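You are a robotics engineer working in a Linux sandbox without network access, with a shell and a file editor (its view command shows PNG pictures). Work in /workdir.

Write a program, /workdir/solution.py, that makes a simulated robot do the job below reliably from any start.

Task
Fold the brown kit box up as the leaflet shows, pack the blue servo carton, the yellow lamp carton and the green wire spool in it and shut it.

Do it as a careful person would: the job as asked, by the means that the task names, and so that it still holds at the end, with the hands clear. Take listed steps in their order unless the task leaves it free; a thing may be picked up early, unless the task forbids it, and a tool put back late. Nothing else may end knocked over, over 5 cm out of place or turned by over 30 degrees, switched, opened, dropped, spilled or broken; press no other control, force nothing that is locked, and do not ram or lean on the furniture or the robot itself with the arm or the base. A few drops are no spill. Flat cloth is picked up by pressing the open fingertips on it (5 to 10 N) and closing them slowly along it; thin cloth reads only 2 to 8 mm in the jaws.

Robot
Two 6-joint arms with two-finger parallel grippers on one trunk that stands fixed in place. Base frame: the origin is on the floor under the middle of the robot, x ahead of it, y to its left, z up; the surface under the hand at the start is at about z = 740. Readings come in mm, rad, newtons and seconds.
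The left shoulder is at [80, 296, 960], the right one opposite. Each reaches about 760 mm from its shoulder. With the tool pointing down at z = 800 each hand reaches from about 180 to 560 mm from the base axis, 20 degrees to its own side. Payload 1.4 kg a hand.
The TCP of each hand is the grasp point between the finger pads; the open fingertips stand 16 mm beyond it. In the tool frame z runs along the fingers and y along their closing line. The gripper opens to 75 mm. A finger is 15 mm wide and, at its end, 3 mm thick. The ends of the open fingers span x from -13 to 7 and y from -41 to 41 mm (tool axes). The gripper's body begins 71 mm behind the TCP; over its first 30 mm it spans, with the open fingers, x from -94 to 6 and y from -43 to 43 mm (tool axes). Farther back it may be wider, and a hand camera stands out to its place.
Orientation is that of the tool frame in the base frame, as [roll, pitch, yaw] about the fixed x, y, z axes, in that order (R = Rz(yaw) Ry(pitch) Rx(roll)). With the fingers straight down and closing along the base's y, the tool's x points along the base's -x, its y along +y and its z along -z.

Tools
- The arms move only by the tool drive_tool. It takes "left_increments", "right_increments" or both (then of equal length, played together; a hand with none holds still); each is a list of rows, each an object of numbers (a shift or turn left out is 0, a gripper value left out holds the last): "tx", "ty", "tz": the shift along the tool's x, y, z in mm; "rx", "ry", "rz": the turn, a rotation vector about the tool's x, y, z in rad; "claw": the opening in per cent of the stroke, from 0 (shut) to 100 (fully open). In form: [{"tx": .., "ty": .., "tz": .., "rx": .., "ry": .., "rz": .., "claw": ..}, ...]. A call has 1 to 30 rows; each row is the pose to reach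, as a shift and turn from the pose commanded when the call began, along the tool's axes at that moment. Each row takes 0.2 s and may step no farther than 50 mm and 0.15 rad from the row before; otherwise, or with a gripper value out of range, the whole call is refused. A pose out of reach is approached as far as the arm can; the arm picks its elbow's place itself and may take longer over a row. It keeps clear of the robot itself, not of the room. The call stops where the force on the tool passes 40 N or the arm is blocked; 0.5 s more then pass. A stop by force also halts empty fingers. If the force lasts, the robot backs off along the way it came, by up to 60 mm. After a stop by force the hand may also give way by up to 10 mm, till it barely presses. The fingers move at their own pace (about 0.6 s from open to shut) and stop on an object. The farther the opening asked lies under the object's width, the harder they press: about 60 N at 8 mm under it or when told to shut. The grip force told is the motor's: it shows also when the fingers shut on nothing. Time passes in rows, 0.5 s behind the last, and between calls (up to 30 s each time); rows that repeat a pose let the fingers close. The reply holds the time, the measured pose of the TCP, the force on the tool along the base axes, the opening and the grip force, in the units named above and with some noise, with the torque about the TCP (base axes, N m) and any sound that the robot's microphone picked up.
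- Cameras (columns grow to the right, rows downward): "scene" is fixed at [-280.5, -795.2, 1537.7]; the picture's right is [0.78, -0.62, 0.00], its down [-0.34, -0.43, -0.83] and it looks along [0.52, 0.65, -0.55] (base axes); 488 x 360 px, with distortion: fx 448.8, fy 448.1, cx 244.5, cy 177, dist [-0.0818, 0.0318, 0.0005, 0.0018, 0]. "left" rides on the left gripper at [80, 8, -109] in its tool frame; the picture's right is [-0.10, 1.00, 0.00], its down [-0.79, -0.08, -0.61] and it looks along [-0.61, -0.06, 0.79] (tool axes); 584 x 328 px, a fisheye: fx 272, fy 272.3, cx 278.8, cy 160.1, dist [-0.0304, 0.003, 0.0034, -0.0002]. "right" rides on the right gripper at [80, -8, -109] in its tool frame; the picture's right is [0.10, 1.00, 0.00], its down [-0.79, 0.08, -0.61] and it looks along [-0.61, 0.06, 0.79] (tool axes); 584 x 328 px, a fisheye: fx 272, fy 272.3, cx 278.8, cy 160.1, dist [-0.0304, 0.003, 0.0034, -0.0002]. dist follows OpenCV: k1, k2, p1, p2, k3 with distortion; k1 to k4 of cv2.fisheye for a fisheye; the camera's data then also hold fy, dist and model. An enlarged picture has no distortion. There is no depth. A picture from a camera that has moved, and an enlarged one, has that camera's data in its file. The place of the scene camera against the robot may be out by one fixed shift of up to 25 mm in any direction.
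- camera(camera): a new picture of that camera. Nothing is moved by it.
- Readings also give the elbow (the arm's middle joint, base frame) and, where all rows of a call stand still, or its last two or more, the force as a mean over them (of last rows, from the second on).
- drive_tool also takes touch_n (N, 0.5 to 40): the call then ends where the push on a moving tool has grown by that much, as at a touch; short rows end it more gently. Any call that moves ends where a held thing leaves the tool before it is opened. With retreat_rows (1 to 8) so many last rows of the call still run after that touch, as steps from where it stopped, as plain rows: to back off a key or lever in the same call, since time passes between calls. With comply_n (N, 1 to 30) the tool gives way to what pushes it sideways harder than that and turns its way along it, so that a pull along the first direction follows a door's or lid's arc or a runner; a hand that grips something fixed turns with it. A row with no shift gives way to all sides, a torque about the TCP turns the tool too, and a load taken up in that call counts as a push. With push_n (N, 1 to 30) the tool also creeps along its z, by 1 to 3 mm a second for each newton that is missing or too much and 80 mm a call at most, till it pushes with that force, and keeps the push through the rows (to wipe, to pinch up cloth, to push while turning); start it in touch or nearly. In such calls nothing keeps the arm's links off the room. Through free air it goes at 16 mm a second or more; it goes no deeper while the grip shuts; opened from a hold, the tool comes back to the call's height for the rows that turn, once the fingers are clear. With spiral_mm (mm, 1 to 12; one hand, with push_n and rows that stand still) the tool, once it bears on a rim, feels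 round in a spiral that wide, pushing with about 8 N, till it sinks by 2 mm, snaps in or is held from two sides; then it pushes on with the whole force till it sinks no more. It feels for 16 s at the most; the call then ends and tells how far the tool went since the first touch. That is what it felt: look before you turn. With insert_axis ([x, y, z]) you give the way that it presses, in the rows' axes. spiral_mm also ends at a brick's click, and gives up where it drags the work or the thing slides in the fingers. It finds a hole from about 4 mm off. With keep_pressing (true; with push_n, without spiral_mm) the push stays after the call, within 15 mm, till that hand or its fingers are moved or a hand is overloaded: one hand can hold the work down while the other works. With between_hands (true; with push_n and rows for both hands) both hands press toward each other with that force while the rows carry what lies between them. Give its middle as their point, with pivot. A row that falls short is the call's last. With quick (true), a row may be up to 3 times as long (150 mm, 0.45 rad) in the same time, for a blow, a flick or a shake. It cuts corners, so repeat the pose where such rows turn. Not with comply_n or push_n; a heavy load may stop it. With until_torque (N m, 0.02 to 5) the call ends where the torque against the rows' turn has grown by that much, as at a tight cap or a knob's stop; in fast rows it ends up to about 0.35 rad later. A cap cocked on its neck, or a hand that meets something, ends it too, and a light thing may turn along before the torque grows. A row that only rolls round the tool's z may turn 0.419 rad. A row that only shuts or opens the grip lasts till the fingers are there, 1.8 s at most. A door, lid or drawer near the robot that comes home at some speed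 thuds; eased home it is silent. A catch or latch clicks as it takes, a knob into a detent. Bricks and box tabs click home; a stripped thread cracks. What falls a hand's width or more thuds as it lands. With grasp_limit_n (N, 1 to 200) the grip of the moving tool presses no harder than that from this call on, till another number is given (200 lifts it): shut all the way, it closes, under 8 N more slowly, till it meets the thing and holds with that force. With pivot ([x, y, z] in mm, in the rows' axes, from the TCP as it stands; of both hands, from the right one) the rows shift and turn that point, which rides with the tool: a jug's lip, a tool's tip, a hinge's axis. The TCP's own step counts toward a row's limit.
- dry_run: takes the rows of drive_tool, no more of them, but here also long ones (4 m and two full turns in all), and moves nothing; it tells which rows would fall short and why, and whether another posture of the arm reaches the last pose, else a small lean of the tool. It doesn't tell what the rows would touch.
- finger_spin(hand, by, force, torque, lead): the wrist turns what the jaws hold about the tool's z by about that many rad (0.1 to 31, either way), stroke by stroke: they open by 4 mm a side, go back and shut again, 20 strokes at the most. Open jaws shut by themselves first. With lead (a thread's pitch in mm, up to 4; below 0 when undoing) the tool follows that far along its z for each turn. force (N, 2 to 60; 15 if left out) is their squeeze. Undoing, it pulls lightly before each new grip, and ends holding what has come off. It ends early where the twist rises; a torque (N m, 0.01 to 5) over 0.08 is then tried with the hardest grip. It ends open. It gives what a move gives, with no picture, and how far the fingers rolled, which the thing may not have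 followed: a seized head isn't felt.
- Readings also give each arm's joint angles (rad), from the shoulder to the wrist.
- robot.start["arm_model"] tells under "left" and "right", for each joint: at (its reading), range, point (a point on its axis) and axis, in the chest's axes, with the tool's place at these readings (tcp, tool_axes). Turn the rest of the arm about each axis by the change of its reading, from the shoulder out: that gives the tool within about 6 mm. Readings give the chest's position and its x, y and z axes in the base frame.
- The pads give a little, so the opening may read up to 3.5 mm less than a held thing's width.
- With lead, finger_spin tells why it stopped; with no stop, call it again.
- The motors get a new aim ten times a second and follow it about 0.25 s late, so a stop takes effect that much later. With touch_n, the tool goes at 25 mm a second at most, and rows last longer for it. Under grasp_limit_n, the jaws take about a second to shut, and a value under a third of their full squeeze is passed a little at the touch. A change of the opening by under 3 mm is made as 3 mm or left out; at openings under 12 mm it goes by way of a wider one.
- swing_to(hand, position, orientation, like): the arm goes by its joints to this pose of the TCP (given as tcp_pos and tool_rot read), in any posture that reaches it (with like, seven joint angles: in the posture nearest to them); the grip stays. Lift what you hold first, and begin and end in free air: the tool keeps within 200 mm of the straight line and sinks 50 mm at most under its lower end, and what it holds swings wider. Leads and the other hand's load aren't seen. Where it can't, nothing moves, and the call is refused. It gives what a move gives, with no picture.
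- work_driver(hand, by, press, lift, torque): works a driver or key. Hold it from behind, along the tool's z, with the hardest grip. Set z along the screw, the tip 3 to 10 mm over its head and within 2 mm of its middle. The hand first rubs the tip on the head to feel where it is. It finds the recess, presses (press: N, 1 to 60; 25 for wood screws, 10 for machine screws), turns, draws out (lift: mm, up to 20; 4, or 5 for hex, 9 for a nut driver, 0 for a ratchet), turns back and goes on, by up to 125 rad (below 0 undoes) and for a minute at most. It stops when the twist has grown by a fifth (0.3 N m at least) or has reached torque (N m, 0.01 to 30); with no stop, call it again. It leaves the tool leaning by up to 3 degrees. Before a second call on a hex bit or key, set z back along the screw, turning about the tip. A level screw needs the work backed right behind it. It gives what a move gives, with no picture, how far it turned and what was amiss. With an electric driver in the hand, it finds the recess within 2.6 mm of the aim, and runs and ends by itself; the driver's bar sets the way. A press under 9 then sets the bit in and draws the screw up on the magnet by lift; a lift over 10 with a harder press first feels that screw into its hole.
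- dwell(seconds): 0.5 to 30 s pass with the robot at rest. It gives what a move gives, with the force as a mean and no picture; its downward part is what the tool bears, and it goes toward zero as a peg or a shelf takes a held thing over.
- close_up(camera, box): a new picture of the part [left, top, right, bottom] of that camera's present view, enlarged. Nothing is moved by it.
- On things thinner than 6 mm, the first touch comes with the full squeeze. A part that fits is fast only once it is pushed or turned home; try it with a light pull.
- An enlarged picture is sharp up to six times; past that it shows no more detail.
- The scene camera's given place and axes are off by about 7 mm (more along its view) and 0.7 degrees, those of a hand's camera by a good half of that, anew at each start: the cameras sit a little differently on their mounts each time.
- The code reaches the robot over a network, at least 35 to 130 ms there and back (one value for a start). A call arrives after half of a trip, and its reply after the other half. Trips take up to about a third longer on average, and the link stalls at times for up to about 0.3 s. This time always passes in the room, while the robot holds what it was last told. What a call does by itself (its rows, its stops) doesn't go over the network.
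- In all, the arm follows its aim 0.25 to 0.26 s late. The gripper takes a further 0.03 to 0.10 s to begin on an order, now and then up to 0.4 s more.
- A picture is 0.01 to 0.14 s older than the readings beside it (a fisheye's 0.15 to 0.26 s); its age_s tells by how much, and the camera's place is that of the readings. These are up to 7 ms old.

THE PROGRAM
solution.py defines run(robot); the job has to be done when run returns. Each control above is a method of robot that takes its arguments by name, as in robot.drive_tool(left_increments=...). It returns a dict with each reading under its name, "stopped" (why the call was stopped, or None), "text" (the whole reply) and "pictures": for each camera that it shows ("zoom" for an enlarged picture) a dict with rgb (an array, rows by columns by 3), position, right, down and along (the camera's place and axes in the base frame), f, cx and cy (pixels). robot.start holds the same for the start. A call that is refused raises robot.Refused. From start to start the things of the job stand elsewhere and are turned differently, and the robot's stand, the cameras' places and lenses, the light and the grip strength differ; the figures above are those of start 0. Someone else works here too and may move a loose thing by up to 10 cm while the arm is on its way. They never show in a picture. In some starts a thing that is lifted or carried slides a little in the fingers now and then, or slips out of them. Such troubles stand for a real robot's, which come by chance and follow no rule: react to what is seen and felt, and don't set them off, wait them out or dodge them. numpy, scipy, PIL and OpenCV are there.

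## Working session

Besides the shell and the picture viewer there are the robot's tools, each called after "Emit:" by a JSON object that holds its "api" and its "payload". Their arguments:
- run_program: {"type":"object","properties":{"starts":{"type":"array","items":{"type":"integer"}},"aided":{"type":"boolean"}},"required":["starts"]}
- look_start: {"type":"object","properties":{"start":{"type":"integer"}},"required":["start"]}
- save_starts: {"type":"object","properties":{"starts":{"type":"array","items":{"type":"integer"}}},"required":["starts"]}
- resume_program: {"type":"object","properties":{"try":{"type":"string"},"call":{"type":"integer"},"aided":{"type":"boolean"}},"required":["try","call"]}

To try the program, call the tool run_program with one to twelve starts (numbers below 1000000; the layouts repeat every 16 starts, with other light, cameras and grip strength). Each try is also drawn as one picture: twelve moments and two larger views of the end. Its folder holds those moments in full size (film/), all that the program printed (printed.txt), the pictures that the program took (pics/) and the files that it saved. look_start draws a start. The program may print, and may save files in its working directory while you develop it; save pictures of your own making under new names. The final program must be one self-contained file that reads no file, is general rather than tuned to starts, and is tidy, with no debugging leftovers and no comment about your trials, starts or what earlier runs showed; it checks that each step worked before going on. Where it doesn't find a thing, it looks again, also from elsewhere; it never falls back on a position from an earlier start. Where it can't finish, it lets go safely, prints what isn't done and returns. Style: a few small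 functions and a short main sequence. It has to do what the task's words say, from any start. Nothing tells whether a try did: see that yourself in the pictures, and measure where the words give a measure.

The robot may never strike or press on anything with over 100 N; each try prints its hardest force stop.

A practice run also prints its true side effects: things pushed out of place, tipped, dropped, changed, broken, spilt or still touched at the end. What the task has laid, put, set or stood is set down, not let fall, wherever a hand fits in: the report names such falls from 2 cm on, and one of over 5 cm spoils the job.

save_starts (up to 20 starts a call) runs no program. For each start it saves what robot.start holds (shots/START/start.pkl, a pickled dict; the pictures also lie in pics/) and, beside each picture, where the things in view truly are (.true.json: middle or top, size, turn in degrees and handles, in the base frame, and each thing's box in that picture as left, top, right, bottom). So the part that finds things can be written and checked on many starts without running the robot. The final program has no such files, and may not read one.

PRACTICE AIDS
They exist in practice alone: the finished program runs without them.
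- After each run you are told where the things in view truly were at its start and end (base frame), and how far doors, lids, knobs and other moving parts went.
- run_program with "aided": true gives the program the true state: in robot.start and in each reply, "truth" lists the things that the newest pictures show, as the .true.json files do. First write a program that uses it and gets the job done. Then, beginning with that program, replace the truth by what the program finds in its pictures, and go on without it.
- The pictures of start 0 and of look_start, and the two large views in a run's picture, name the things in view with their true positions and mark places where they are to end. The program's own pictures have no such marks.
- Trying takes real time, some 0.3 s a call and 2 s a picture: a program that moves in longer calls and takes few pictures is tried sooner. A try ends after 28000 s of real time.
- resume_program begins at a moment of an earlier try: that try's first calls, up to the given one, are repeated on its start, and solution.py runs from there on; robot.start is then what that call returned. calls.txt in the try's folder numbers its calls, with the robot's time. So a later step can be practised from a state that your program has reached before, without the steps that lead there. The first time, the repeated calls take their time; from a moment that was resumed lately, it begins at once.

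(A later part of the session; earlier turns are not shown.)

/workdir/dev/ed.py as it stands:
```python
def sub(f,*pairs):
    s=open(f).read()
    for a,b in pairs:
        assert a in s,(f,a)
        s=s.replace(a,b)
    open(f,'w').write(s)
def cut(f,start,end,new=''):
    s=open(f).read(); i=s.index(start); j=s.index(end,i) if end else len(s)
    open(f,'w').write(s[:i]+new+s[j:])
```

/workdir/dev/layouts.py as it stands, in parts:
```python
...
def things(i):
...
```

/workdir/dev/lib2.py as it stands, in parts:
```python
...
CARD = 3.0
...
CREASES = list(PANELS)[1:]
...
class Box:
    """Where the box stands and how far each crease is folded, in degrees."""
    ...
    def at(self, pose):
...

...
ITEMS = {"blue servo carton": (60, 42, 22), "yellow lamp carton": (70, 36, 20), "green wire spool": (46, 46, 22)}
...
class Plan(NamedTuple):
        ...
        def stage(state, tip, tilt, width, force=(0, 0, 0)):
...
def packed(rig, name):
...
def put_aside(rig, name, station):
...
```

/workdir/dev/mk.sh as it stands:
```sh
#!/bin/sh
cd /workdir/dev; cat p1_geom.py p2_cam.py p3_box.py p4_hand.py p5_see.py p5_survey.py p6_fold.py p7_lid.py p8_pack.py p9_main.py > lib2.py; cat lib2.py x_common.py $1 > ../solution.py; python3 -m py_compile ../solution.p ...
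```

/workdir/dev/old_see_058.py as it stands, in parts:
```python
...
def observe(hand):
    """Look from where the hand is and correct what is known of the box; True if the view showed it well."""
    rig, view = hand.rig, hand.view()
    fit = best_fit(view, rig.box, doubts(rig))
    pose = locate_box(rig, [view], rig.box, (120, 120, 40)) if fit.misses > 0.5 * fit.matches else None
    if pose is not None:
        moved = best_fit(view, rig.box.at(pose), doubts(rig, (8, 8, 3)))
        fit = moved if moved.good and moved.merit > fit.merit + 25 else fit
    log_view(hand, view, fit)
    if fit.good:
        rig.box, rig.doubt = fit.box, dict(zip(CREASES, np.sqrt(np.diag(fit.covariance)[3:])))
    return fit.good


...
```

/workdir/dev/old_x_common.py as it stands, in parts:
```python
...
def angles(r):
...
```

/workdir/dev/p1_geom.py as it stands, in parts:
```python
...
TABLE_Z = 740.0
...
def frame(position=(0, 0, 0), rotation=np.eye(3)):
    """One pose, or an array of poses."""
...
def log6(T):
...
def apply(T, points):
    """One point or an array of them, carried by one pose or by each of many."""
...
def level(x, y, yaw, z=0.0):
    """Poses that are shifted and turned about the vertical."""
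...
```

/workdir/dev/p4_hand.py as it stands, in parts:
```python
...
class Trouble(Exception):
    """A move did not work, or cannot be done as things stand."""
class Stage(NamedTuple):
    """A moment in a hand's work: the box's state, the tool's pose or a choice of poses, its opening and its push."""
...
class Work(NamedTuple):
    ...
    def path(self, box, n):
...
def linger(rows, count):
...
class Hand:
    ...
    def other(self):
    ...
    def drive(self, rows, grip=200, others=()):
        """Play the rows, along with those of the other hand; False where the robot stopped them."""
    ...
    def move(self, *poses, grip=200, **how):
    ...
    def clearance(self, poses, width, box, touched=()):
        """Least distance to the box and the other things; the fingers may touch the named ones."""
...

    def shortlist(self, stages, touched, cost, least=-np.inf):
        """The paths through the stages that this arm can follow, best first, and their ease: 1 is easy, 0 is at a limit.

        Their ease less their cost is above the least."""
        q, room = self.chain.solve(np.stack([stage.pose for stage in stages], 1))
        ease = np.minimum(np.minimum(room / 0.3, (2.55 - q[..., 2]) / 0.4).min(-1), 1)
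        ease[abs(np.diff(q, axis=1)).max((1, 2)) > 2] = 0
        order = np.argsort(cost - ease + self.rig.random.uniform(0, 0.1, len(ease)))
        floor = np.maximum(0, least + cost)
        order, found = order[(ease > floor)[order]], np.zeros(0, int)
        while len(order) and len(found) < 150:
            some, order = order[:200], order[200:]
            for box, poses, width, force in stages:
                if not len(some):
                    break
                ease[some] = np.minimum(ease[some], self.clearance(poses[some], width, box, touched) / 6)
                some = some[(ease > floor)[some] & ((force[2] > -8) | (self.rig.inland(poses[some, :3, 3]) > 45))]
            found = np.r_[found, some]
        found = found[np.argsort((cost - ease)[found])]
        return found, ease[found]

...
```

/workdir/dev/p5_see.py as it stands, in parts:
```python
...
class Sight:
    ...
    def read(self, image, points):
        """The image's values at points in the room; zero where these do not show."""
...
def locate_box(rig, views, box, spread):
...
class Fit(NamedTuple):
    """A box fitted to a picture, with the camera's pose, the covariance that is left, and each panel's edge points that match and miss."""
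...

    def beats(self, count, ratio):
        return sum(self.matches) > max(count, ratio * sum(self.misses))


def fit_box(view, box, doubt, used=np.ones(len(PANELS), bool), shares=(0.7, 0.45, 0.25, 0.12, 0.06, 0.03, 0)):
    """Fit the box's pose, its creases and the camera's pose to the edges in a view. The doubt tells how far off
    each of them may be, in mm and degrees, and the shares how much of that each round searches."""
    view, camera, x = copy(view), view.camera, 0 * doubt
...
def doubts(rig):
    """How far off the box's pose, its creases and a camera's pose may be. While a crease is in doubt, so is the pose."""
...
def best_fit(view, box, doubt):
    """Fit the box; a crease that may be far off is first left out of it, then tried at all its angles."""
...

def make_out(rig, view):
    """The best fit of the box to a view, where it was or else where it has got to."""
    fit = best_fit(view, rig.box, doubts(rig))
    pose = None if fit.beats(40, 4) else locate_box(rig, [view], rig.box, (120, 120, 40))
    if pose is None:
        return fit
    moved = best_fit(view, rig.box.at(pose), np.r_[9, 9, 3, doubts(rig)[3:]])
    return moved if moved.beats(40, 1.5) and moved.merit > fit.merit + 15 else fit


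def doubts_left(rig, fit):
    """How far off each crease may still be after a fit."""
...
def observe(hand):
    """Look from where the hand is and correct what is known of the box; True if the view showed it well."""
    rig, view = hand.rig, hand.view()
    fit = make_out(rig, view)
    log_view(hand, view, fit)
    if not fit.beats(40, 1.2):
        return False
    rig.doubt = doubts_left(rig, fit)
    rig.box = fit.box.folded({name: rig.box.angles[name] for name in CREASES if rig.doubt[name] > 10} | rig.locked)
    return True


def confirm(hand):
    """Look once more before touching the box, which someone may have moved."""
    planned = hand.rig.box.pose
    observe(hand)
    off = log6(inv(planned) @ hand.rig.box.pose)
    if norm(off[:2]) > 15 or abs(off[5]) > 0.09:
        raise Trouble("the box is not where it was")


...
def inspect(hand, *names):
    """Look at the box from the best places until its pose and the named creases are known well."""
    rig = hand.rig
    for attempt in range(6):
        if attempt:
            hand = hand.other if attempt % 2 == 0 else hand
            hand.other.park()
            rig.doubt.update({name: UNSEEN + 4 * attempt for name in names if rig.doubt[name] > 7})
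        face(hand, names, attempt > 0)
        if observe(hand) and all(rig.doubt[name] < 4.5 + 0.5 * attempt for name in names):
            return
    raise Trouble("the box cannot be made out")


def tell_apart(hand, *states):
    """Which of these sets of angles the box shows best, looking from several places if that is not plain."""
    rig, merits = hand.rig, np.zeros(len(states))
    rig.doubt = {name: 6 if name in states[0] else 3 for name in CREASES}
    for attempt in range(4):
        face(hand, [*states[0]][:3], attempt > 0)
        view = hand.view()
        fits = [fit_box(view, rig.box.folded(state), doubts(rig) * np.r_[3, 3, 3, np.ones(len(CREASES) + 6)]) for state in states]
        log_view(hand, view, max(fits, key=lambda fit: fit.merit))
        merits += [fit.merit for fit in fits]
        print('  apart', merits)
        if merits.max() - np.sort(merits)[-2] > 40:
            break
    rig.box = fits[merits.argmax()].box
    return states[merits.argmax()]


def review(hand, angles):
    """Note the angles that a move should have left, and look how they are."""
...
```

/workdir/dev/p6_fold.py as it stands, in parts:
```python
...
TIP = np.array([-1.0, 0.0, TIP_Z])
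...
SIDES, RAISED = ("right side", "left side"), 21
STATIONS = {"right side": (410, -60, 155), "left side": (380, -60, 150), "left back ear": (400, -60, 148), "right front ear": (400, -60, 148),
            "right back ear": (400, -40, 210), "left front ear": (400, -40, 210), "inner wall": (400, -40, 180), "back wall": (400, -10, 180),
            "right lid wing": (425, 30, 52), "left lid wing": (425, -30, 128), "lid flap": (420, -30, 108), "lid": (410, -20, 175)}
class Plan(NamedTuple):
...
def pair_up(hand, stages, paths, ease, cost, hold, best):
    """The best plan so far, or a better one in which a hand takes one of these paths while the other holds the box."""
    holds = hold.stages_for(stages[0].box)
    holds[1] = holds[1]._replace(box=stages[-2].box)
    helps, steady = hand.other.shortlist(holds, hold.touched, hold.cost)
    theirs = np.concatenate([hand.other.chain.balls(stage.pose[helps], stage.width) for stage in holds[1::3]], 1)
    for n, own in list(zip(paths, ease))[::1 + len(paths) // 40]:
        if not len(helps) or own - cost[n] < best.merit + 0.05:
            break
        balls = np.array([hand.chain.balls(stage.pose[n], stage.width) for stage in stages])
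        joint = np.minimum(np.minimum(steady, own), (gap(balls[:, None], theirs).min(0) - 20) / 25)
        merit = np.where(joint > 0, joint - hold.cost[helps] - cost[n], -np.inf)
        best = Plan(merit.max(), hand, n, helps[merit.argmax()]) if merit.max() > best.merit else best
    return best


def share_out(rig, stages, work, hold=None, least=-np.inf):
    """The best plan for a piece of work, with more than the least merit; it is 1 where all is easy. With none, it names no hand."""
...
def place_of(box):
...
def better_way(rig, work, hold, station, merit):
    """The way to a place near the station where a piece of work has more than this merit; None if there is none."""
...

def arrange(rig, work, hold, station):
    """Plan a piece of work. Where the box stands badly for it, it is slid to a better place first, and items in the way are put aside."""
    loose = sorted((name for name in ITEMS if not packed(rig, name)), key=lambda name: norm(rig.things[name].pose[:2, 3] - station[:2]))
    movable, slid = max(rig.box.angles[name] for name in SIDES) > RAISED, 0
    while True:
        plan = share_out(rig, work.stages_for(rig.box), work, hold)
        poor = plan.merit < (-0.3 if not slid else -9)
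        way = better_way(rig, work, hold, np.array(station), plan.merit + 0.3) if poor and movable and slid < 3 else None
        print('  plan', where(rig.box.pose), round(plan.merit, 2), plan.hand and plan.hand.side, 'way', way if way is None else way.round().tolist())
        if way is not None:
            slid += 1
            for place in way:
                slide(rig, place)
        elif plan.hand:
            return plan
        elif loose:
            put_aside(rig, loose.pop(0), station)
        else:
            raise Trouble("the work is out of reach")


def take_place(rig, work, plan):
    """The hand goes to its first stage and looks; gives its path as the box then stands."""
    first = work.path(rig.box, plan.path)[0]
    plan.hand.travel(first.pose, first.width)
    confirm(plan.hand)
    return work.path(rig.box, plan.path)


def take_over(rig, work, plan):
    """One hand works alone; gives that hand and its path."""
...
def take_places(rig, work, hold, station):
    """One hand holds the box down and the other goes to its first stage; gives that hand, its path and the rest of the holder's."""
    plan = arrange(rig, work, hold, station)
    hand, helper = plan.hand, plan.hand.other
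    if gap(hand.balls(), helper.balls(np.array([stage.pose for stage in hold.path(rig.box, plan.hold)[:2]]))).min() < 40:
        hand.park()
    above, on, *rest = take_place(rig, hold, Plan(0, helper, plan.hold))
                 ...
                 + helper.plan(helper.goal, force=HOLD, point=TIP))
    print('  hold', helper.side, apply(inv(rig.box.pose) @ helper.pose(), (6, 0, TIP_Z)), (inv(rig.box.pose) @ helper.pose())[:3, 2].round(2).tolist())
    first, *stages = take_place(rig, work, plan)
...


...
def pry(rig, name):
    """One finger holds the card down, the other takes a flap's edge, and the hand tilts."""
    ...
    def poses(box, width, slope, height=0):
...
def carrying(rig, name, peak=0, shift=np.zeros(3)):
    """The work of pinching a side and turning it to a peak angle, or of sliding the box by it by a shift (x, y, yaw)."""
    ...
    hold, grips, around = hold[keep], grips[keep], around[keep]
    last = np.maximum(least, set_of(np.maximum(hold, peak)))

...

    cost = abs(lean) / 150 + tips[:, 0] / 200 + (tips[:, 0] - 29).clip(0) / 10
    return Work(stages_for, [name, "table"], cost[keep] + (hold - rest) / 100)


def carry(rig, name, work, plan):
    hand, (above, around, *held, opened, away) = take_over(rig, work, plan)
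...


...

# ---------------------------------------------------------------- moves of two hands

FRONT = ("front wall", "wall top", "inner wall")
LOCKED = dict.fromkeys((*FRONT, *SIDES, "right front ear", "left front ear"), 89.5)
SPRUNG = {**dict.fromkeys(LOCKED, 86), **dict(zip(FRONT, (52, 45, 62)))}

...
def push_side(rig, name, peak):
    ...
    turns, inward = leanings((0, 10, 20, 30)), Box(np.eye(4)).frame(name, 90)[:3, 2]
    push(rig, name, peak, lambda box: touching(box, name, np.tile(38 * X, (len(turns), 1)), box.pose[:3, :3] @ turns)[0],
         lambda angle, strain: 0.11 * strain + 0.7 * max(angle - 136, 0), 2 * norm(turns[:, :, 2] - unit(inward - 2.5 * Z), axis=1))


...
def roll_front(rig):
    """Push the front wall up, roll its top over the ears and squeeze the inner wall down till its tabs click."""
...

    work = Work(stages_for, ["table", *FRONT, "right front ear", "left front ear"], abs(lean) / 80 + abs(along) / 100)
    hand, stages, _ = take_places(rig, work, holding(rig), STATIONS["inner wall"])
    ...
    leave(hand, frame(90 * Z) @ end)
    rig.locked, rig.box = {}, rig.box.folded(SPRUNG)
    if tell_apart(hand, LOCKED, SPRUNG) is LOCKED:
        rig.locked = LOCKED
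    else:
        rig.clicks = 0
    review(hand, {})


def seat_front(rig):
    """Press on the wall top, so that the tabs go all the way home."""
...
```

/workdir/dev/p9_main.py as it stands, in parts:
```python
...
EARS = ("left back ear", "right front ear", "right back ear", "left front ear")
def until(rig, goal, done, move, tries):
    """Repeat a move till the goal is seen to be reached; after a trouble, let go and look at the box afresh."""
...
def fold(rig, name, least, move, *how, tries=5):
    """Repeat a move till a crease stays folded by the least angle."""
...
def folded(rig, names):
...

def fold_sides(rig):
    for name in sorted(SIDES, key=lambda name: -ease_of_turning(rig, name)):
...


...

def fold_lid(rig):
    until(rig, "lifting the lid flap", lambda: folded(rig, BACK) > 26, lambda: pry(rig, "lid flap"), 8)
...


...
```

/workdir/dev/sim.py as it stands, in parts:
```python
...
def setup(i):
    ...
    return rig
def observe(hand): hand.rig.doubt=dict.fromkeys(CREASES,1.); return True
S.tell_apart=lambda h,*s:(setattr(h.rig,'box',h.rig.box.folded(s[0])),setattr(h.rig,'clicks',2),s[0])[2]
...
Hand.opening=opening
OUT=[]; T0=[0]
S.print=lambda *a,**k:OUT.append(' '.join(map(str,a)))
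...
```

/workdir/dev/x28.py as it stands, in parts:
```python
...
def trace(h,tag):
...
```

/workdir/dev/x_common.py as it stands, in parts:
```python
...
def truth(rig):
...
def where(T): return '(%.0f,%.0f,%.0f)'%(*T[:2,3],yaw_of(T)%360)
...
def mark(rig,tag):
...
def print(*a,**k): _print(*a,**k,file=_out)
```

```bash
cd /workdir/runs; ls -d 06[0-6]*; for r in 060* 061* 062*; do echo == $r; grep -vE "^ +\. \[" $r/dev.txt | sed -E 's/ +/ /g' | cut -c1-150 | head -24; done; f=$(grep -l "def drag" 06*/solution.py | tail -1); sed -n '/^def drag/,/^def [a-ce-z]/p' $f | head -60
```

```text
060_start10
061_start3
062_start0
063_start3
064_start3
065_start3
066_start3
== 060_start10
ROLL
 plan (374,-146,164) -0.04 left way None
 see0 r t773 165/5 (374,-147,164) | true (377,-147,164) 
 hold right [18. 46.7 4. ] [0.08, -0.15, -0.99]
 see1 l t780 116/24 (373,-148,163) | true (377,-147,164) | amiss l
 work left [[0.98, 0.14, -0.15], [-0.21, 0.65, -0.73], [-2.54, -207.04, 27.55]]
 . squeezed w45 fw30 wt58 iw108 rfe98 lfe98
 SAYS 809.4 stopped in row 1 (left hand): the held thing left the tool; the commanded pose is now the measured one
 . squeezed w27 stopped in row 1 (left hand): fw30 wt53 iw46 rfe94
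 . squeezed w4 fw32 wt63 iw-5 rfe94
 . eased 13 w4 wt74 iw18 rfe94
 . eased 10 w4 wt74 iw19 rfe94
 . eased 8 w4 wt74 iw19 rfe94
 . eased 6 w4 wt72 iw20 rfe94
 see2 l t833 125/102 (364,-158,164) fw72 lf-7 rs85 | true (354,-204,164) fw7 wt45 iw26 lf0 rfe94 ls85 lfe93 | amiss l rbe lbe llw
 see3 l t840 237/69 (350,-204,164) fw3 wt36 iw139 rs81 rfe84 rbe103 | true (354,-204,164) fw7 wt45 iw26 rs84 rfe94 rbe94 | amiss l
 see4 l t858 188/54 (349,-206,164) fw7 wt24 iw46 rfe87 | true (354,-204,164) wt45 iw26 rfe94 rbe94 | amiss l
 see5 r t873 164/19 (360,-190,161) wt21 iw37 rfe90 rbe99 | true (362,-189,161) wt40 iw21 rbe94 
after roll fw7 wt40 iw21 rs84 rfe94 rbe94 ls85 lfe93 lbe92
DONE fw7 wt40 iw21 rs84 rfe94 rbe94 ls85 lfe93 lbe92
MARK end 875.3 (360,-190,161) fw9 wt21 iw37 rs83 rfe90 rbe99 ls85 lfe92 lbe93
== 061_start3
ROLL
 plan (395,-137,163) 0.13 left way None
 see0 r t715 124/12 (394,-137,163) | true (398,-132,163) 
 hold right [-46.7 32.2 3.4] [-0.1, -0.15, -0.98]
 see1 l t723 86/38 (392,-140,163) | true (398,-132,163) | amiss l
 work left [[0.85, 0.35, -0.39], [-0.53, 0.57, -0.63], [18.39, -206.94, 27.44]]
 . squeezed fw91 wt77 iw12 rs87 rfe104 ls87 lfe105
 . eased 13 fw91 wt78 iw12 rs87 rfe104 ls87 lfe105
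 . eased 10 fw91 wt79 iw12 rs88 rfe104 ls88 lfe105
 . eased 8 fw91 wt80 iw12 rs88 rfe104 ls88 lfe106
 . eased 6 fw91 wt82 iw11 rs89 rfe104 ls89 lfe106
 see2 l t768 121/34 (393,-138,162) fw47 rs83 ls87 | true (399,-132,163) fw52 wt48 iw6 | amiss wt iw
 see3 l t776 137/26 (393,-139,162) fw56 wt-17 iw73 | true (399,-132,163) fw52 wt48 iw6 | amiss fw
 see4 r t785 143/21 (393,-136,163) fw58 wt-16 iw67 | true (399,-132,163) fw52 wt48 iw6 | amiss b
 see5 l t791 104/21 (390,-141,162) wt26 iw122 | true (399,-132,163) wt48 iw6 rfe91 
 see6 l t800 210/96 (391,-141,163) wt20 | true (399,-132,163) fw52 wt48 iw6 rfe91 | amiss wt l lfe
 see7 r t810 109/22 (394,-137,163) wt-6 rbe93 | true (399,-132,163) fw52 wt48 iw6 rfe91 | amiss wt rfe
 see8 r t814 97/39 (394,-136,163) wt-21 rfe93 | true (399,-132,163) fw52 wt48 iw6 
 see9 l t828 101/57 (392,-138,163) wt10 | true (399,-132,163) fw52 wt49 iw6 | amiss rfe lfe
after roll fw52 wt49 iw6 rs84 rfe91 rbe94 ls84 lfe90 lbe86
DONE fw52 wt49 iw6 rs84 rfe91 rbe94 ls84 lfe90 lbe86
MARK end 831.2 (392,-138,163) fw48 wt10 iw122 rs85 rfe93 rbe94 ls84 lfe92 lbe87
== 062_start0
SQUEEZE left lid wing
 plan (421,-35,107) -inf None way [[427.0, -37.0, 129.0]]
SLIDE [ 6. -2. 22.] right 0.92
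 see0 r t1116 104/13 (419,-35,108) lfe152 | true (423,-39,107) fw90 wt81 iw98 lf115 rfe90 lfe90 
 . dragged (425,-38,130) [[0.85, -0.53, 0.0], [0.02, 0.03, -1.0], [5.22, 35.66, 20.29]] w70 fw90 wt81 iw98 lf115 rfe90 lfe90
 see1 r t1125 104/21 (424,-35,109) rs98 ls86 | true (429,-44,108) wt81 iw98 rs92 rfe90 ls92 lfe90 
SLIDE [ 3. -2. 21.] right 0.96
 see2 r t1130 80/34 (426,-36,108) bw37 | true (429,-44,108) fw90 wt81 iw98 rs92 rfe90 ls92 lfe90 | amiss bw lfe
 . dragged (429,-38,129) [[0.69, 0.73, 0.0], [-0.0, 0.0, -1.0], [-12.36, 23.53, 20.02]] w70 fw90 wt81 iw98 rs92 rfe90 rlw86 ls92 lfe90
 see3 r t1139 79/21 (427,-38,109) lfe164 | true (430,-44,108) fw90 wt81 iw98 rs92 rfe90 lfe90 
SLIDE [-0. 1. 20.] right 0.96
 see4 r t1146 101/14 (426,-40,108) lfe150 | true (430,-44,108) fw90 wt81 iw98 rfe90 lfe90 
 . dragged (426,-39,129) [[0.71, -0.71, 0.0], [0.01, 0.01, -1.0], [0.51, 24.82, 20.15]] w70 fw90 wt81 iw98 rfe90 rlw86 lfe90
 see5 r t1155 120/23 (425,-38,109) lfe132 | true (430,-44,108) fw90 wt81 iw98 rfe90 lfe90 
SLIDE [ 2. 1. 21.] right 0.95
 see6 r t1161 102/14 (426,-40,109) lfe161 | true (430,-44,108) fw90 wt81 iw98 rfe90 lfe90 
 . dragged (427,-39,129) [[0.93, 0.37, 0.0], [-0.0, 0.0, -1.0], [3.1, 36.12, 20.01]] w70 fw90 wt81 iw98 rfe90 rlw86 lfe90
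 see7 r t1171 104/13 (429,-42,108) lfe164 | true (431,-44,108) fw90 wt81 iw98 rfe90 rlw86 lfe90 
SLIDE [-3. 5. 21.] right 0.96
 see8 r t1175 78/26 (429,-42,108) | true (431,-44,108) fw90 wt81 iw98 rfe90 rlw86 lfe90 | amiss lfe
 . dragged (426,-37,129) [[0.77, -0.64, 0.0], [-0.01, -0.01, -1.0], [1.19, 12.47, 20.1]] w70 fw90 wt81 iw98 rfe90 rlw86 lfe90
 see9 r t1186 71/7 (427,-41,109) | true (430,-43,109) fw90 wt81 iw98 rfe90 rlw86 lfe90 
SLIDE [-0. 4. 20.] right 0.95
 see10 r t1190 101/16 (427,-39,110) lfe151 | true (430,-43,109) wt81 iw98 rfe90 rlw86 lfe90 
def dragging(rig, shift):
    """The work of pressing the open fingertips on the base and dragging the box by a shift (x, y, yaw)."""
    x, y, yaw, tilt = rig.random.uniform((-45, -40, 0, -28), (45, 40, 360, 28), (1500, 4)).T
    turns = rot(Z, yaw) @ rot(Y, tilt) @ DOWN
    presses = frame(np.c_[x, y, 0 * x + CARD], turns) @ frame(-np.c_[low_corner(turns), 0 * x, 0 * x + TIP_Z])
    pull = np.r_[5 * shift[:2] / max(norm(shift[:2]), 0.6 * abs(shift[2]), 1), -12]

    def stages_for(box):
        states = [box.at(level(*(place_of(box) + share * shift), TABLE_Z)) for share in np.linspace(0, 1, 5)]
        steps = [(box, 70, 0 * Z), (box, 1, -12 * Z), *((state, 1, pull) for state in states[1:]), (states[-1], 70, 0 * Z)]
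        return [Stage(state, state.pose @ frame(height * Z) @ presses, 70, force) for state, height, force in steps]

    return Work(stages_for, ["base", "table"], abs(tilt) / 60 + np.hypot(x, y - 20) / 200)


def slide(rig, place):
```

```bash
cd /workdir/dev; python3 - <<'E'
from ed import *
sub('p4_hand.py',
 ("def shortlist(self, stages, touched, cost, least=-np.inf):","def shortlist(self, stages, touched, cost, least=-np.inf, margin=6):"),
 ("self.clearance(poses[some], width, box, touched) / 6)","self.clearance(poses[some], width, box, touched) / margin)"))
sub('p6_fold.py',
 ("hand.other.shortlist(holds, hold.touched, hold.cost)","hand.other.shortlist(holds, hold.touched, hold.cost, margin=12)"),
 ('''    print('  hold', helper.side,''','''    if apply(helper.pose(), TIP)[2] > apply(on.pose, TIP)[2] + 5:
        raise Trouble("the holding hand came down on something")
    print('  hold', helper.side,'''),
 ("0.11 * strain + 0.7 * max(angle - 136, 0)","0.1 * strain + 0.78 * max(angle - 136, 0)"),
 ("np.tile(38 * X, (len(turns), 1))","np.tile(36 * X, (len(turns), 1))"),
 ('"left front ear"], abs(lean) / 80 + abs(along) / 100)','"left front ear"], abs(lean) / 30 + abs(along) / 100)'),
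 ('''SPRUNG = {**dict.fromkeys(LOCKED, 86), **dict(zip(FRONT, (52, 45, 62)))}''',
  '''SPRUNG = [{**dict.fromkeys(LOCKED, 86), **dict(zip(FRONT, angles))} for angles in ((52, 45, 62), (52, 48, 35), (52, 48, 8), (15, 42, 15))]'''),
 ('''    rig.locked, rig.box = {}, rig.box.folded(SPRUNG)
    if tell_apart(hand, LOCKED, SPRUNG) is LOCKED:
        rig.locked = LOCKED
    else:
        rig.clicks = 0
    review(hand, {})''','''    rig.locked, rig.box = {}, rig.box.folded(SPRUNG[1])
    if tell_apart(hand, LOCKED, *SPRUNG) is LOCKED:
        rig.locked = LOCKED
    else:
        rig.clicks = 0
    review(hand, {name: rig.box.angles[name] for name in SIDES})'''))
cut('p6_fold.py','def arrange(','def take_place(','''def arrange(rig, work, hold, station):
    """Plan a piece of work. Where the box stands badly for it, it is slid to a better place first, and items in the way are put aside."""
    def nearness(name):
        return min(norm(rig.things[name].pose[:2, 3] - spot[:2]) for spot in (station, place_of(rig.box)))

    loose = sorted((name for name in ITEMS if not packed(rig, name) and nearness(name) < 330), key=nearness)
    slid = 0 if max(rig.box.angles[name] for name in SIDES) > 45 else 3
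    while True:
        plan = share_out(rig, work.stages_for(rig.box), work, hold)
        poor = plan.merit < (-0.3 if not slid else -9)
        way = better_way(rig, work, hold, np.array(station), plan.merit + 0.3) if poor and slid < 3 else None
        print('  plan', where(rig.box.pose), round(plan.merit, 2), plan.hand and plan.hand.side, 'way', way if way is None else way.round().tolist())
        if way is not None:
            slid += 1
            all(slide(rig, place) for place in way)
        elif plan.hand:
            return plan
        elif loose:
            put_aside(rig, loose.pop(0), station)
        else:
            raise Trouble("the work is out of reach")


''')
cut('p6_fold.py','    last = np.maximum(least, set_of','    cost = abs(lean) / 150','''
    def stages_for(box):
        states = [box.at(level(*(place_of(box) + share * shift), TABLE_Z)) for share in np.linspace(0, 1, 4)]
        held = [(state, np.maximum(hold, peak * share)) for state, share in zip(states, (0, 0.7, 0.85, 1))] + [(states[-1], hold)]
        first, last, left = box.frame(name, hold), states[-1].frame(name, hold), states[-1].folded({name: hold.mean()})
        ways = [(frame(up * Z), frame(back * X)) for up, back in ((40, 28), (0, 28), (0, 0))]
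        return [*(Stage(box, up @ first @ back @ around, 44) for up, back in ways),
                *(Stage(state.folded({name: angle.mean()}), state.frame(name, angle) @ grips, CARD) for state, angle in held),
                *(Stage(left, up @ last @ back @ grips, 36) for up, back in ways[::-1])]

''')
cut('p6_fold.py','def carry(rig','# ---------------------------------------------------------------- moves of two hands','''def carry(rig, name, work, plan, rest):
    """Do a work of carrying, after which the side should rest at this angle."""
    hand, (above, near, around, *held, opened, clear, away) = take_over(rig, work, plan)
    hand.move(above.pose, near.pose, around.pose)
    hand.drive(linger(hand.plan(around.pose, 20), 1) + hand.plan(held[0].pose, 0, step=12) + hand.plan(held[0].pose, 0)[-1:] * 3)
    trace(hand, f'pinched {name} {apply(inv(truth(rig).frame(name)) @ held[0].pose, TIP)} {(inv(rig.box.pose) @ held[0].pose)[:3, 2].round(2).tolist()}')
    done = hand.move(*(stage.pose for stage in held), force=-3 * Z)
    trace(hand, 'carried')
    if not done:
        raise Trouble("the box cannot be carried by its side")
    hand.drive(linger(hand.plan(opened.pose, opened.width), 2) + hand.plan(clear.pose) + hand.plan(away.pose))
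    rig.box = away.box.folded(rig.locked)
    review(hand, {} if rig.locked else {name: rest})


def slide(rig, place):
    """Take the box by a raised side and slide it to a place, in as many goes as that needs; False if no hand can."""
    for _ in range(6):
        way = place - place_of(rig.box)
        if norm(way / (1, 1, 0.5)) < 14:
            break
        for share in np.array([1, 0.5, 0.3]) / np.ceil(abs(way[2]) / 70 + 0.01):
            works = [(name, carrying(rig, name, shift=share * way)) for name in SIDES if rig.box.angles[name] > 45]
            plan, name, work = max(((share_out(rig, work.stages_for(rig.box), work), name, work) for name, work in works), key=lambda option: option[0].merit)
            if plan.merit > 0:
                break
        if not plan.hand:
            return False
        print('SLIDE', (share * way).round(), name, plan.hand.side, round(plan.merit, 2))
        carry(rig, name, work, plan, rig.box.angles[name])
        if share > 0.9:
            break
    return True


def turn_up(rig, name):
    """Pinch a side that has been pried up and turn it past upright."""
    print('TURN', name)
    work = carrying(rig, name, 115)
    carry(rig, name, work, arrange(rig, work, None, STATIONS[name]), 53)


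def ease_of_turning(rig, name):
    """The merit of turning a side up where the box stands, once it has been pried."""
    pried = copy(rig)
    pried.box = rig.box if rig.box.angles[name] > RAISED else rig.box.folded({name: 30})
    work = carrying(pried, name, 115)
    return share_out(rig, work.stages_for(pried.box), work).merit


''')
sub('p5_see.py',
('''    fit = best_fit(view, rig.box, doubts(rig))
    pose = None if fit.beats(40, 4) else locate_box(rig, [view], rig.box, (120, 120, 40))
    if pose is None:
        return fit
    moved = best_fit(view, rig.box.at(pose), np.r_[9, 9, 3, doubts(rig)[3:]])
    return moved if moved.beats(40, 1.5) and moved.merit > fit.merit + 15 else fit''',
'''    fit = best_fit(view, rig.box, doubts(rig))
    for enough, spread in ((4, (120, 120, 40)), (1, (200, 200, 120))):
        pose = None if fit.beats(40, enough) else locate_box(rig, [view], rig.box, spread)
        moved = fit if pose is None else best_fit(view, rig.box.at(pose), np.r_[9, 9, 3, doubts(rig)[3:]])
        fit = moved if moved.beats(40, 1.5) and moved.merit > fit.merit + 15 else fit
    return fit'''),
('''    """Look from where the hand is and correct what is known of the box; True if the view showed it well."""''','''    """Look from where the hand is and correct what is known of the box, if the view shows it well; gives the fit."""'''),
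('''    if not fit.beats(40, 1.2):
        return False
    rig.doubt = doubts_left(rig, fit)
    rig.box = fit.box.folded({name: rig.box.angles[name] for name in CREASES if rig.doubt[name] > 10} | rig.locked)
    return True''','''    if fit.good:
        rig.doubt = doubts_left(rig, fit)
        rig.box = fit.box.folded({name: rig.box.angles[name] for name in CREASES if rig.doubt[name] > 10} | rig.locked)
    return fit'''),
('''    def beats(self, count, ratio):
        return sum(self.matches) > max(count, ratio * sum(self.misses))
''','''    def beats(self, count, ratio):
        return sum(self.matches) > max(count, ratio * sum(self.misses))

    @property
    def good(self):
        return self.beats(40, 1.2)
'''),
('''    planned = hand.rig.box.pose
    observe(hand)
    off = log6(inv(planned) @ hand.rig.box.pose)
    if norm(off[:2]) > 15 or abs(off[5]) > 0.09:''','''    planned, fit = hand.rig.box.pose, observe(hand)
    off = log6(inv(planned) @ hand.rig.box.pose)
    if norm(off[:2]) > 15 or abs(off[5]) > 0.09 or sum(fit.misses) > 1.2 * sum(fit.matches) + 25:'''),
("if observe(hand) and all(","if observe(hand).good and all("),
('''        fits = [fit_box(view, rig.box.folded(state), doubts(rig) * np.r_[3, 3, 3, np.ones(len(CREASES) + 6)]) for state in states]
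''','''        fits = [make_out(rig, view, rig.box.folded(state), 3) for state in states]
'''))
s=open('p5_see.py').read()
s=s.replace('''def make_out(rig, view):
    """The best fit of the box to a view, where it was or else where it has got to."""
    fit = best_fit(view, rig.box, doubts(rig))''','''def make_out(rig, view, box, slack=1):
    """The best fit of a box to a view, where it was or else where it has got to; the slack widens the doubt of its pose."""
    fit = best_fit(view, box, np.r_[slack * doubts(rig)[:3], doubts(rig)[3:]])''').replace("else locate_box(rig, [view], rig.box, spread)\n        moved = fit if pose is None else best_fit(view, rig.box.at(pose)","else locate_box(rig, [view], box, spread)\n        moved = fit if pose is None else best_fit(view, box.at(pose)").replace("fit = make_out(rig, view)\n","fit = make_out(rig, view, rig.box)\n")
open('p5_see.py','w').write(s)
cut('p9_main.py','def fold_sides(','def fold_lid(','''def raise_side(rig, name, demands):
    """The next move for a side. While the box cannot be slid, prying goes on till the pinch meets ever lower demands."""
    angle, movable = rig.box.angles[name], max(rig.box.angles[side] for side in SIDES) > 45
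    if angle > 45:
        push_side(rig, name, 147)
    elif angle > RAISED and (movable or ease_of_turning(rig, name) > next(demands, -9)):
        turn_up(rig, name)
    else:
        pry(rig, name)


def fold_sides(rig):
    for name in sorted(SIDES, key=lambda name: -ease_of_turning(rig, name)):
        fold(rig, name, 80, raise_side, name, iter((-0.3, -0.6, -1)), tries=18)
    mark(rig, 'sides')


def fold_ears(rig):
    for name in EARS:
        fold(rig, name, 85, push_ear, name)


def fold_front(rig):
    def attempt():
        fold_ears(rig)
        until(rig, "lifting the inner wall", lambda: folded(rig, FRONT) > 23, lambda: pry(rig, "inner wall"), 8)
        fold_ears(rig)
        for name in SIDES:
            fold(rig, name, 82, push_side, name, 95)
        mark(rig, 'pried')
        roll_front(rig)
        if rig.locked:
            seat_front(rig)

    until(rig, "locking the front wall", lambda: rig.locked and rig.clicks, attempt, 6)
    mark(rig, 'front')


''')
sub('sim.py',("def observe(hand): hand.rig.doubt=dict.fromkeys(CREASES,1.); return True","def observe(hand): hand.rig.doubt=dict.fromkeys(CREASES,1.); return Fit(0,0,0,np.array([100]),np.array([0]))"),
 ("OUT=[]; T0=[0]","""def review(h,a):
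    a={k:min(v,31) if k in SIDES and h.rig.box.angles[k]<32 and v<45 else v for k,v in a.items()}
    if set(a)==set(SIDES): a={}
    h.rig.box=h.rig.box.folded(a|h.rig.locked)
S.review=review
OUT=[]; T0=[0]"""))
E
./mk.sh x24.py; export OMP_NUM_THREADS=1; (python3 sim.py 5 8 > sim_a.log 2>&1 &) ; python3 sim.py 12 2; sleep 20; cat sim_a.log
```

```text
12  PRrs:0.6l PRrs:0.6l PRrs:0.6l PRrs:0.6l TUrs:-1.0l PUrs:X>[330,-103,95]~~:0.5l PRls:1.0r PRls:1.0r PRls:1.0r TUls:0.5r PUls:0.5r PUlbe:X>[379,-149,160]~:0.4r PUrfe:0.9l PUrbe:X>[343,-162,200]~:0.8r PUlfe:0.4l PRiw:0.5r PRiw:0.6r PRiw:0.8r PUrs:-1.1r>[418,-132,171]~:0.6l PUls:-0.2r RO:-0.5l>[333,-154,185]~:0.0l SE:1.0r PRlf:1.0r PRlf:1.0r PRlf:1.0r RAL:X>[393,-49,170]~:0.5r TWrlw:X>[389,-70,44]~~:-0.8l TWllw:X>[398,-82,123]~~:0.3r TWlf:X>[414,-76,105]~:0.7l:X>[408,-51,170]~:0.6r Tb-3.08 Ty-0.12 Tg0.92 SH:0.6r MARK end t929 cpu118
2  PRrs:0.6r PRrs:0.6r PRrs:0.6r TUrs:-0.1l PUrs:-0.3r>[424,-81,164]~:0.5l PRls:0.7r PRls:0.7r PRls:0.7r TUls:-0.6r>[377,-90,143]~:-0.1r PUls:0.1r PUlbe:-0.1r PUrfe:0.9l PUrbe:X>[391,-82,190]~:0.5r PUlfe:0.3l PRiw:0.8r PRiw:0.8r PRiw:0.8r PUrs:-0.4r>[411,-77,159]~:0.7l PUls:-0.0r RO:-0.0l SE:0.9l PRlf:0.9r PRlf:0.9r PRlf:0.9r RAL:0.2r TWrlw:X>[417,-23,50]~~:-0.6l TWllw:X>[425,-30,128]~~:0.1r TWlf:-0.0l:X>[410,-20,175]~:0.7r Tb-1.32 Ty-0.19 Tg0.9 SH:0.7r MARK end t867 cpu61
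5  PRrs:0.9r PRrs:0.9r PRrs:0.9r PRrs:0.9r TUrs:0.1r PUrs:X>[391,-55,168]~:0.1l PRls:0.8r PRls:0.8r PRls:0.8r TUls:X>[339,-89,155]~:-0.2r PUls:X>[320,-70,185]~:-0.3r PUlbe:0.2r PUrfe:-1.2l>[375,-89,157]~:0.9l PUrbe:X>[373,-199,187]~:0.5r PUlfe:-0.2l PRiw:1.0r PRiw:1.0r PRiw:1.0r PUrs:-0.9l>[382,-90,162]~:0.5l PUls:0.3r RO:-0.5l>[386,-61,168]~:0.0l SE:0.9r PRlf:0.9r PRlf:0.9r PRlf:0.9r RAL:0.5r TWrlw:X>[421,27,53]~~:-0.4l TWllw:X>[392,-42,127]~~:0.3r TWlf:X>[401,-19,106]~:0.4l:X>[410,-21,175]~~:0.7r Tb-1.13 Ty0.08 Tg0.51 SH:0.7r MARK end t924 cpu200
```

```bash
cd /workdir/dev; export OMP_NUM_THREADS=1; cat sim_a.log | tail -1; cat > t31.py <<'E'
from sim import *
rig=setup(1); 
for n in ITEMS: rig.things[n]=rig.things[n]._replace(pose=level(900,600,0,740))
ang={'wall top':26,'right side':84,'left side':84,**{e:94 for e in EARS}}
class Stop(Exception): pass
def tp(rig,work,hold,st):
    p=share_out(rig,work.stages_for(rig.box),work,hold)
    if p.hand:
        T=inv(rig.box.pose)@work.path(rig.box,p.path)[-1].pose; H=inv(rig.box.pose)@hold.path(rig.box,p.hold)[1].pose
        R.append(f'{p.merit:5.2f}{p.hand.side[0]} lean{np.degrees(np.arcsin(T[0,2])):3.0f} h{apply(H,TIP)[:2].round()}'.ljust(34))
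    else: R.append('X'.ljust(34))
    raise Stop
S.take_places=tp
for x,y in ((400,-40),(400,-100),(400,-160),(350,-60),(450,-60)):
    R=[]
    for yaw in (160,170,180,190,200):
        rig.box=Box(level(x,y,yaw,740),ang)
        try: roll_front(rig)
        except Stop: pass
    print(x,y,*R)
E
python3 t31.py
```

```text
5  PRrs:0.9r PRrs:0.9r PRrs:0.9r PRrs:0.9r TUrs:0.1r PUrs:X>[391,-55,168]~:0.1l PRls:0.8r PRls:0.8r PRls:0.8r TUls:X>[339,-89,155]~:-0.2r PUls:X>[320,-70,185]~:-0.3r PUlbe:0.2r PUrfe:-1.2l>[375,-89,157]~:0.9l PUrbe:X>[373,-199,187]~:0.5r PUlfe:-0.2l PRiw:1.0r PRiw:1.0r PRiw:1.0r PUrs:-0.9l>[382,-90,162]~:0.5l PUls:0.3r RO:-0.5l>[386,-61,168]~:0.0l SE:0.9r PRlf:0.9r PRlf:0.9r PRlf:0.9r RAL:0.5r TWrlw:X>[421,27,53]~~:-0.4l TWllw:X>[392,-42,127]~~:0.3r TWlf:X>[401,-19,106]~:0.4l:X>[410,-21,175]~~:0.7r Tb-1.13 Ty0.08 Tg0.51 SH:0.7r MARK end t924 cpu200
400 -40 -0.14l lean -0 h[-5. 22.]           0.32l lean -0 h[-5. 32.]          -0.03l lean -0 h[30. 54.]           0.27l lean -0 h[10. 44.]          -0.18l lean -0 h[40. 53.]         
400 -100 -0.12l lean -4 h[-52.  29.]        -0.02l lean -0 h[-57.  23.]         0.17l lean -0 h[-5. 41.]           0.12l lean -0 h[-13.  34.]         0.08l lean -0 h[27. 52.]         
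400 -160 -0.12l lean-24 h[ 0. 47.]          -0.25l lean-12 h[-24.  25.]        -0.92l lean-24 h[16. 46.]          -0.01l lean -0 h[-1. 37.]          -0.09l lean -0 h[56. 14.]         
350 -60 -1.05l lean-32 h[-43.  18.]        -0.82l lean-28 h[-51.  32.]        X                                  X                                  X                                 
450 -60 -0.26l lean-20 h[-49.  40.]        -0.01l lean -4 h[24. 46.]           0.01l lean -0 h[48. 52.]           0.07l lean -0 h[32. 10.]          -0.04l lean -0 h[30. 54.]         
```

```bash
cd /workdir/dev; cat sim_a.log | cut -c1-900 | tail -1; pkill -f sim.py; nohup sh -c 'for i in 1 2 3 4 5 6; do sleep 240; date; ps -eo pcpu,time,cmd --sort=-pcpu | head -6 | cut -c1-100; ls /workdir/runs | grep 068 | tr "\n" " "; done' > ps.log 2>&1 &
```

```text
8  PRls:1.0r PRls:1.0r PRls:1.0r PRls:1.0r TUls:0.1r PUls:X>[336,-89,144]~:0.1r PRrs:0.9r PRrs:0.9r PRrs:0.9r TUrs:-0.7l>[392,-93,163]~:0.2r PUrs:0.1l PUlbe:0.5r PUrfe:0.6l PUrbe:-1.2r>[360,-191,187]~:0.3r PUlfe:0.2l PRiw:1.0r PRiw:1.0r PRiw:1.0r PUrs:-1.3r>[383,-84,168]~:0.6l PUls:-0.1r RO:-0.1l SE:1.0l PRlf:1.0r PRlf:1.0r PRlf:1.0r RAL:0.4r TWrlw:X>[421,26,53]~~:-0.3l TWllw:X>[383,-34,140]~~:0.3r TWlf:X>[401,-42,101]~:0.3l:X>[410,-20,175]~~:0.7r Tb-1.08 Ty-0.01 Tg0.85 SH:0.7r MARK end t884 cpu100
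```

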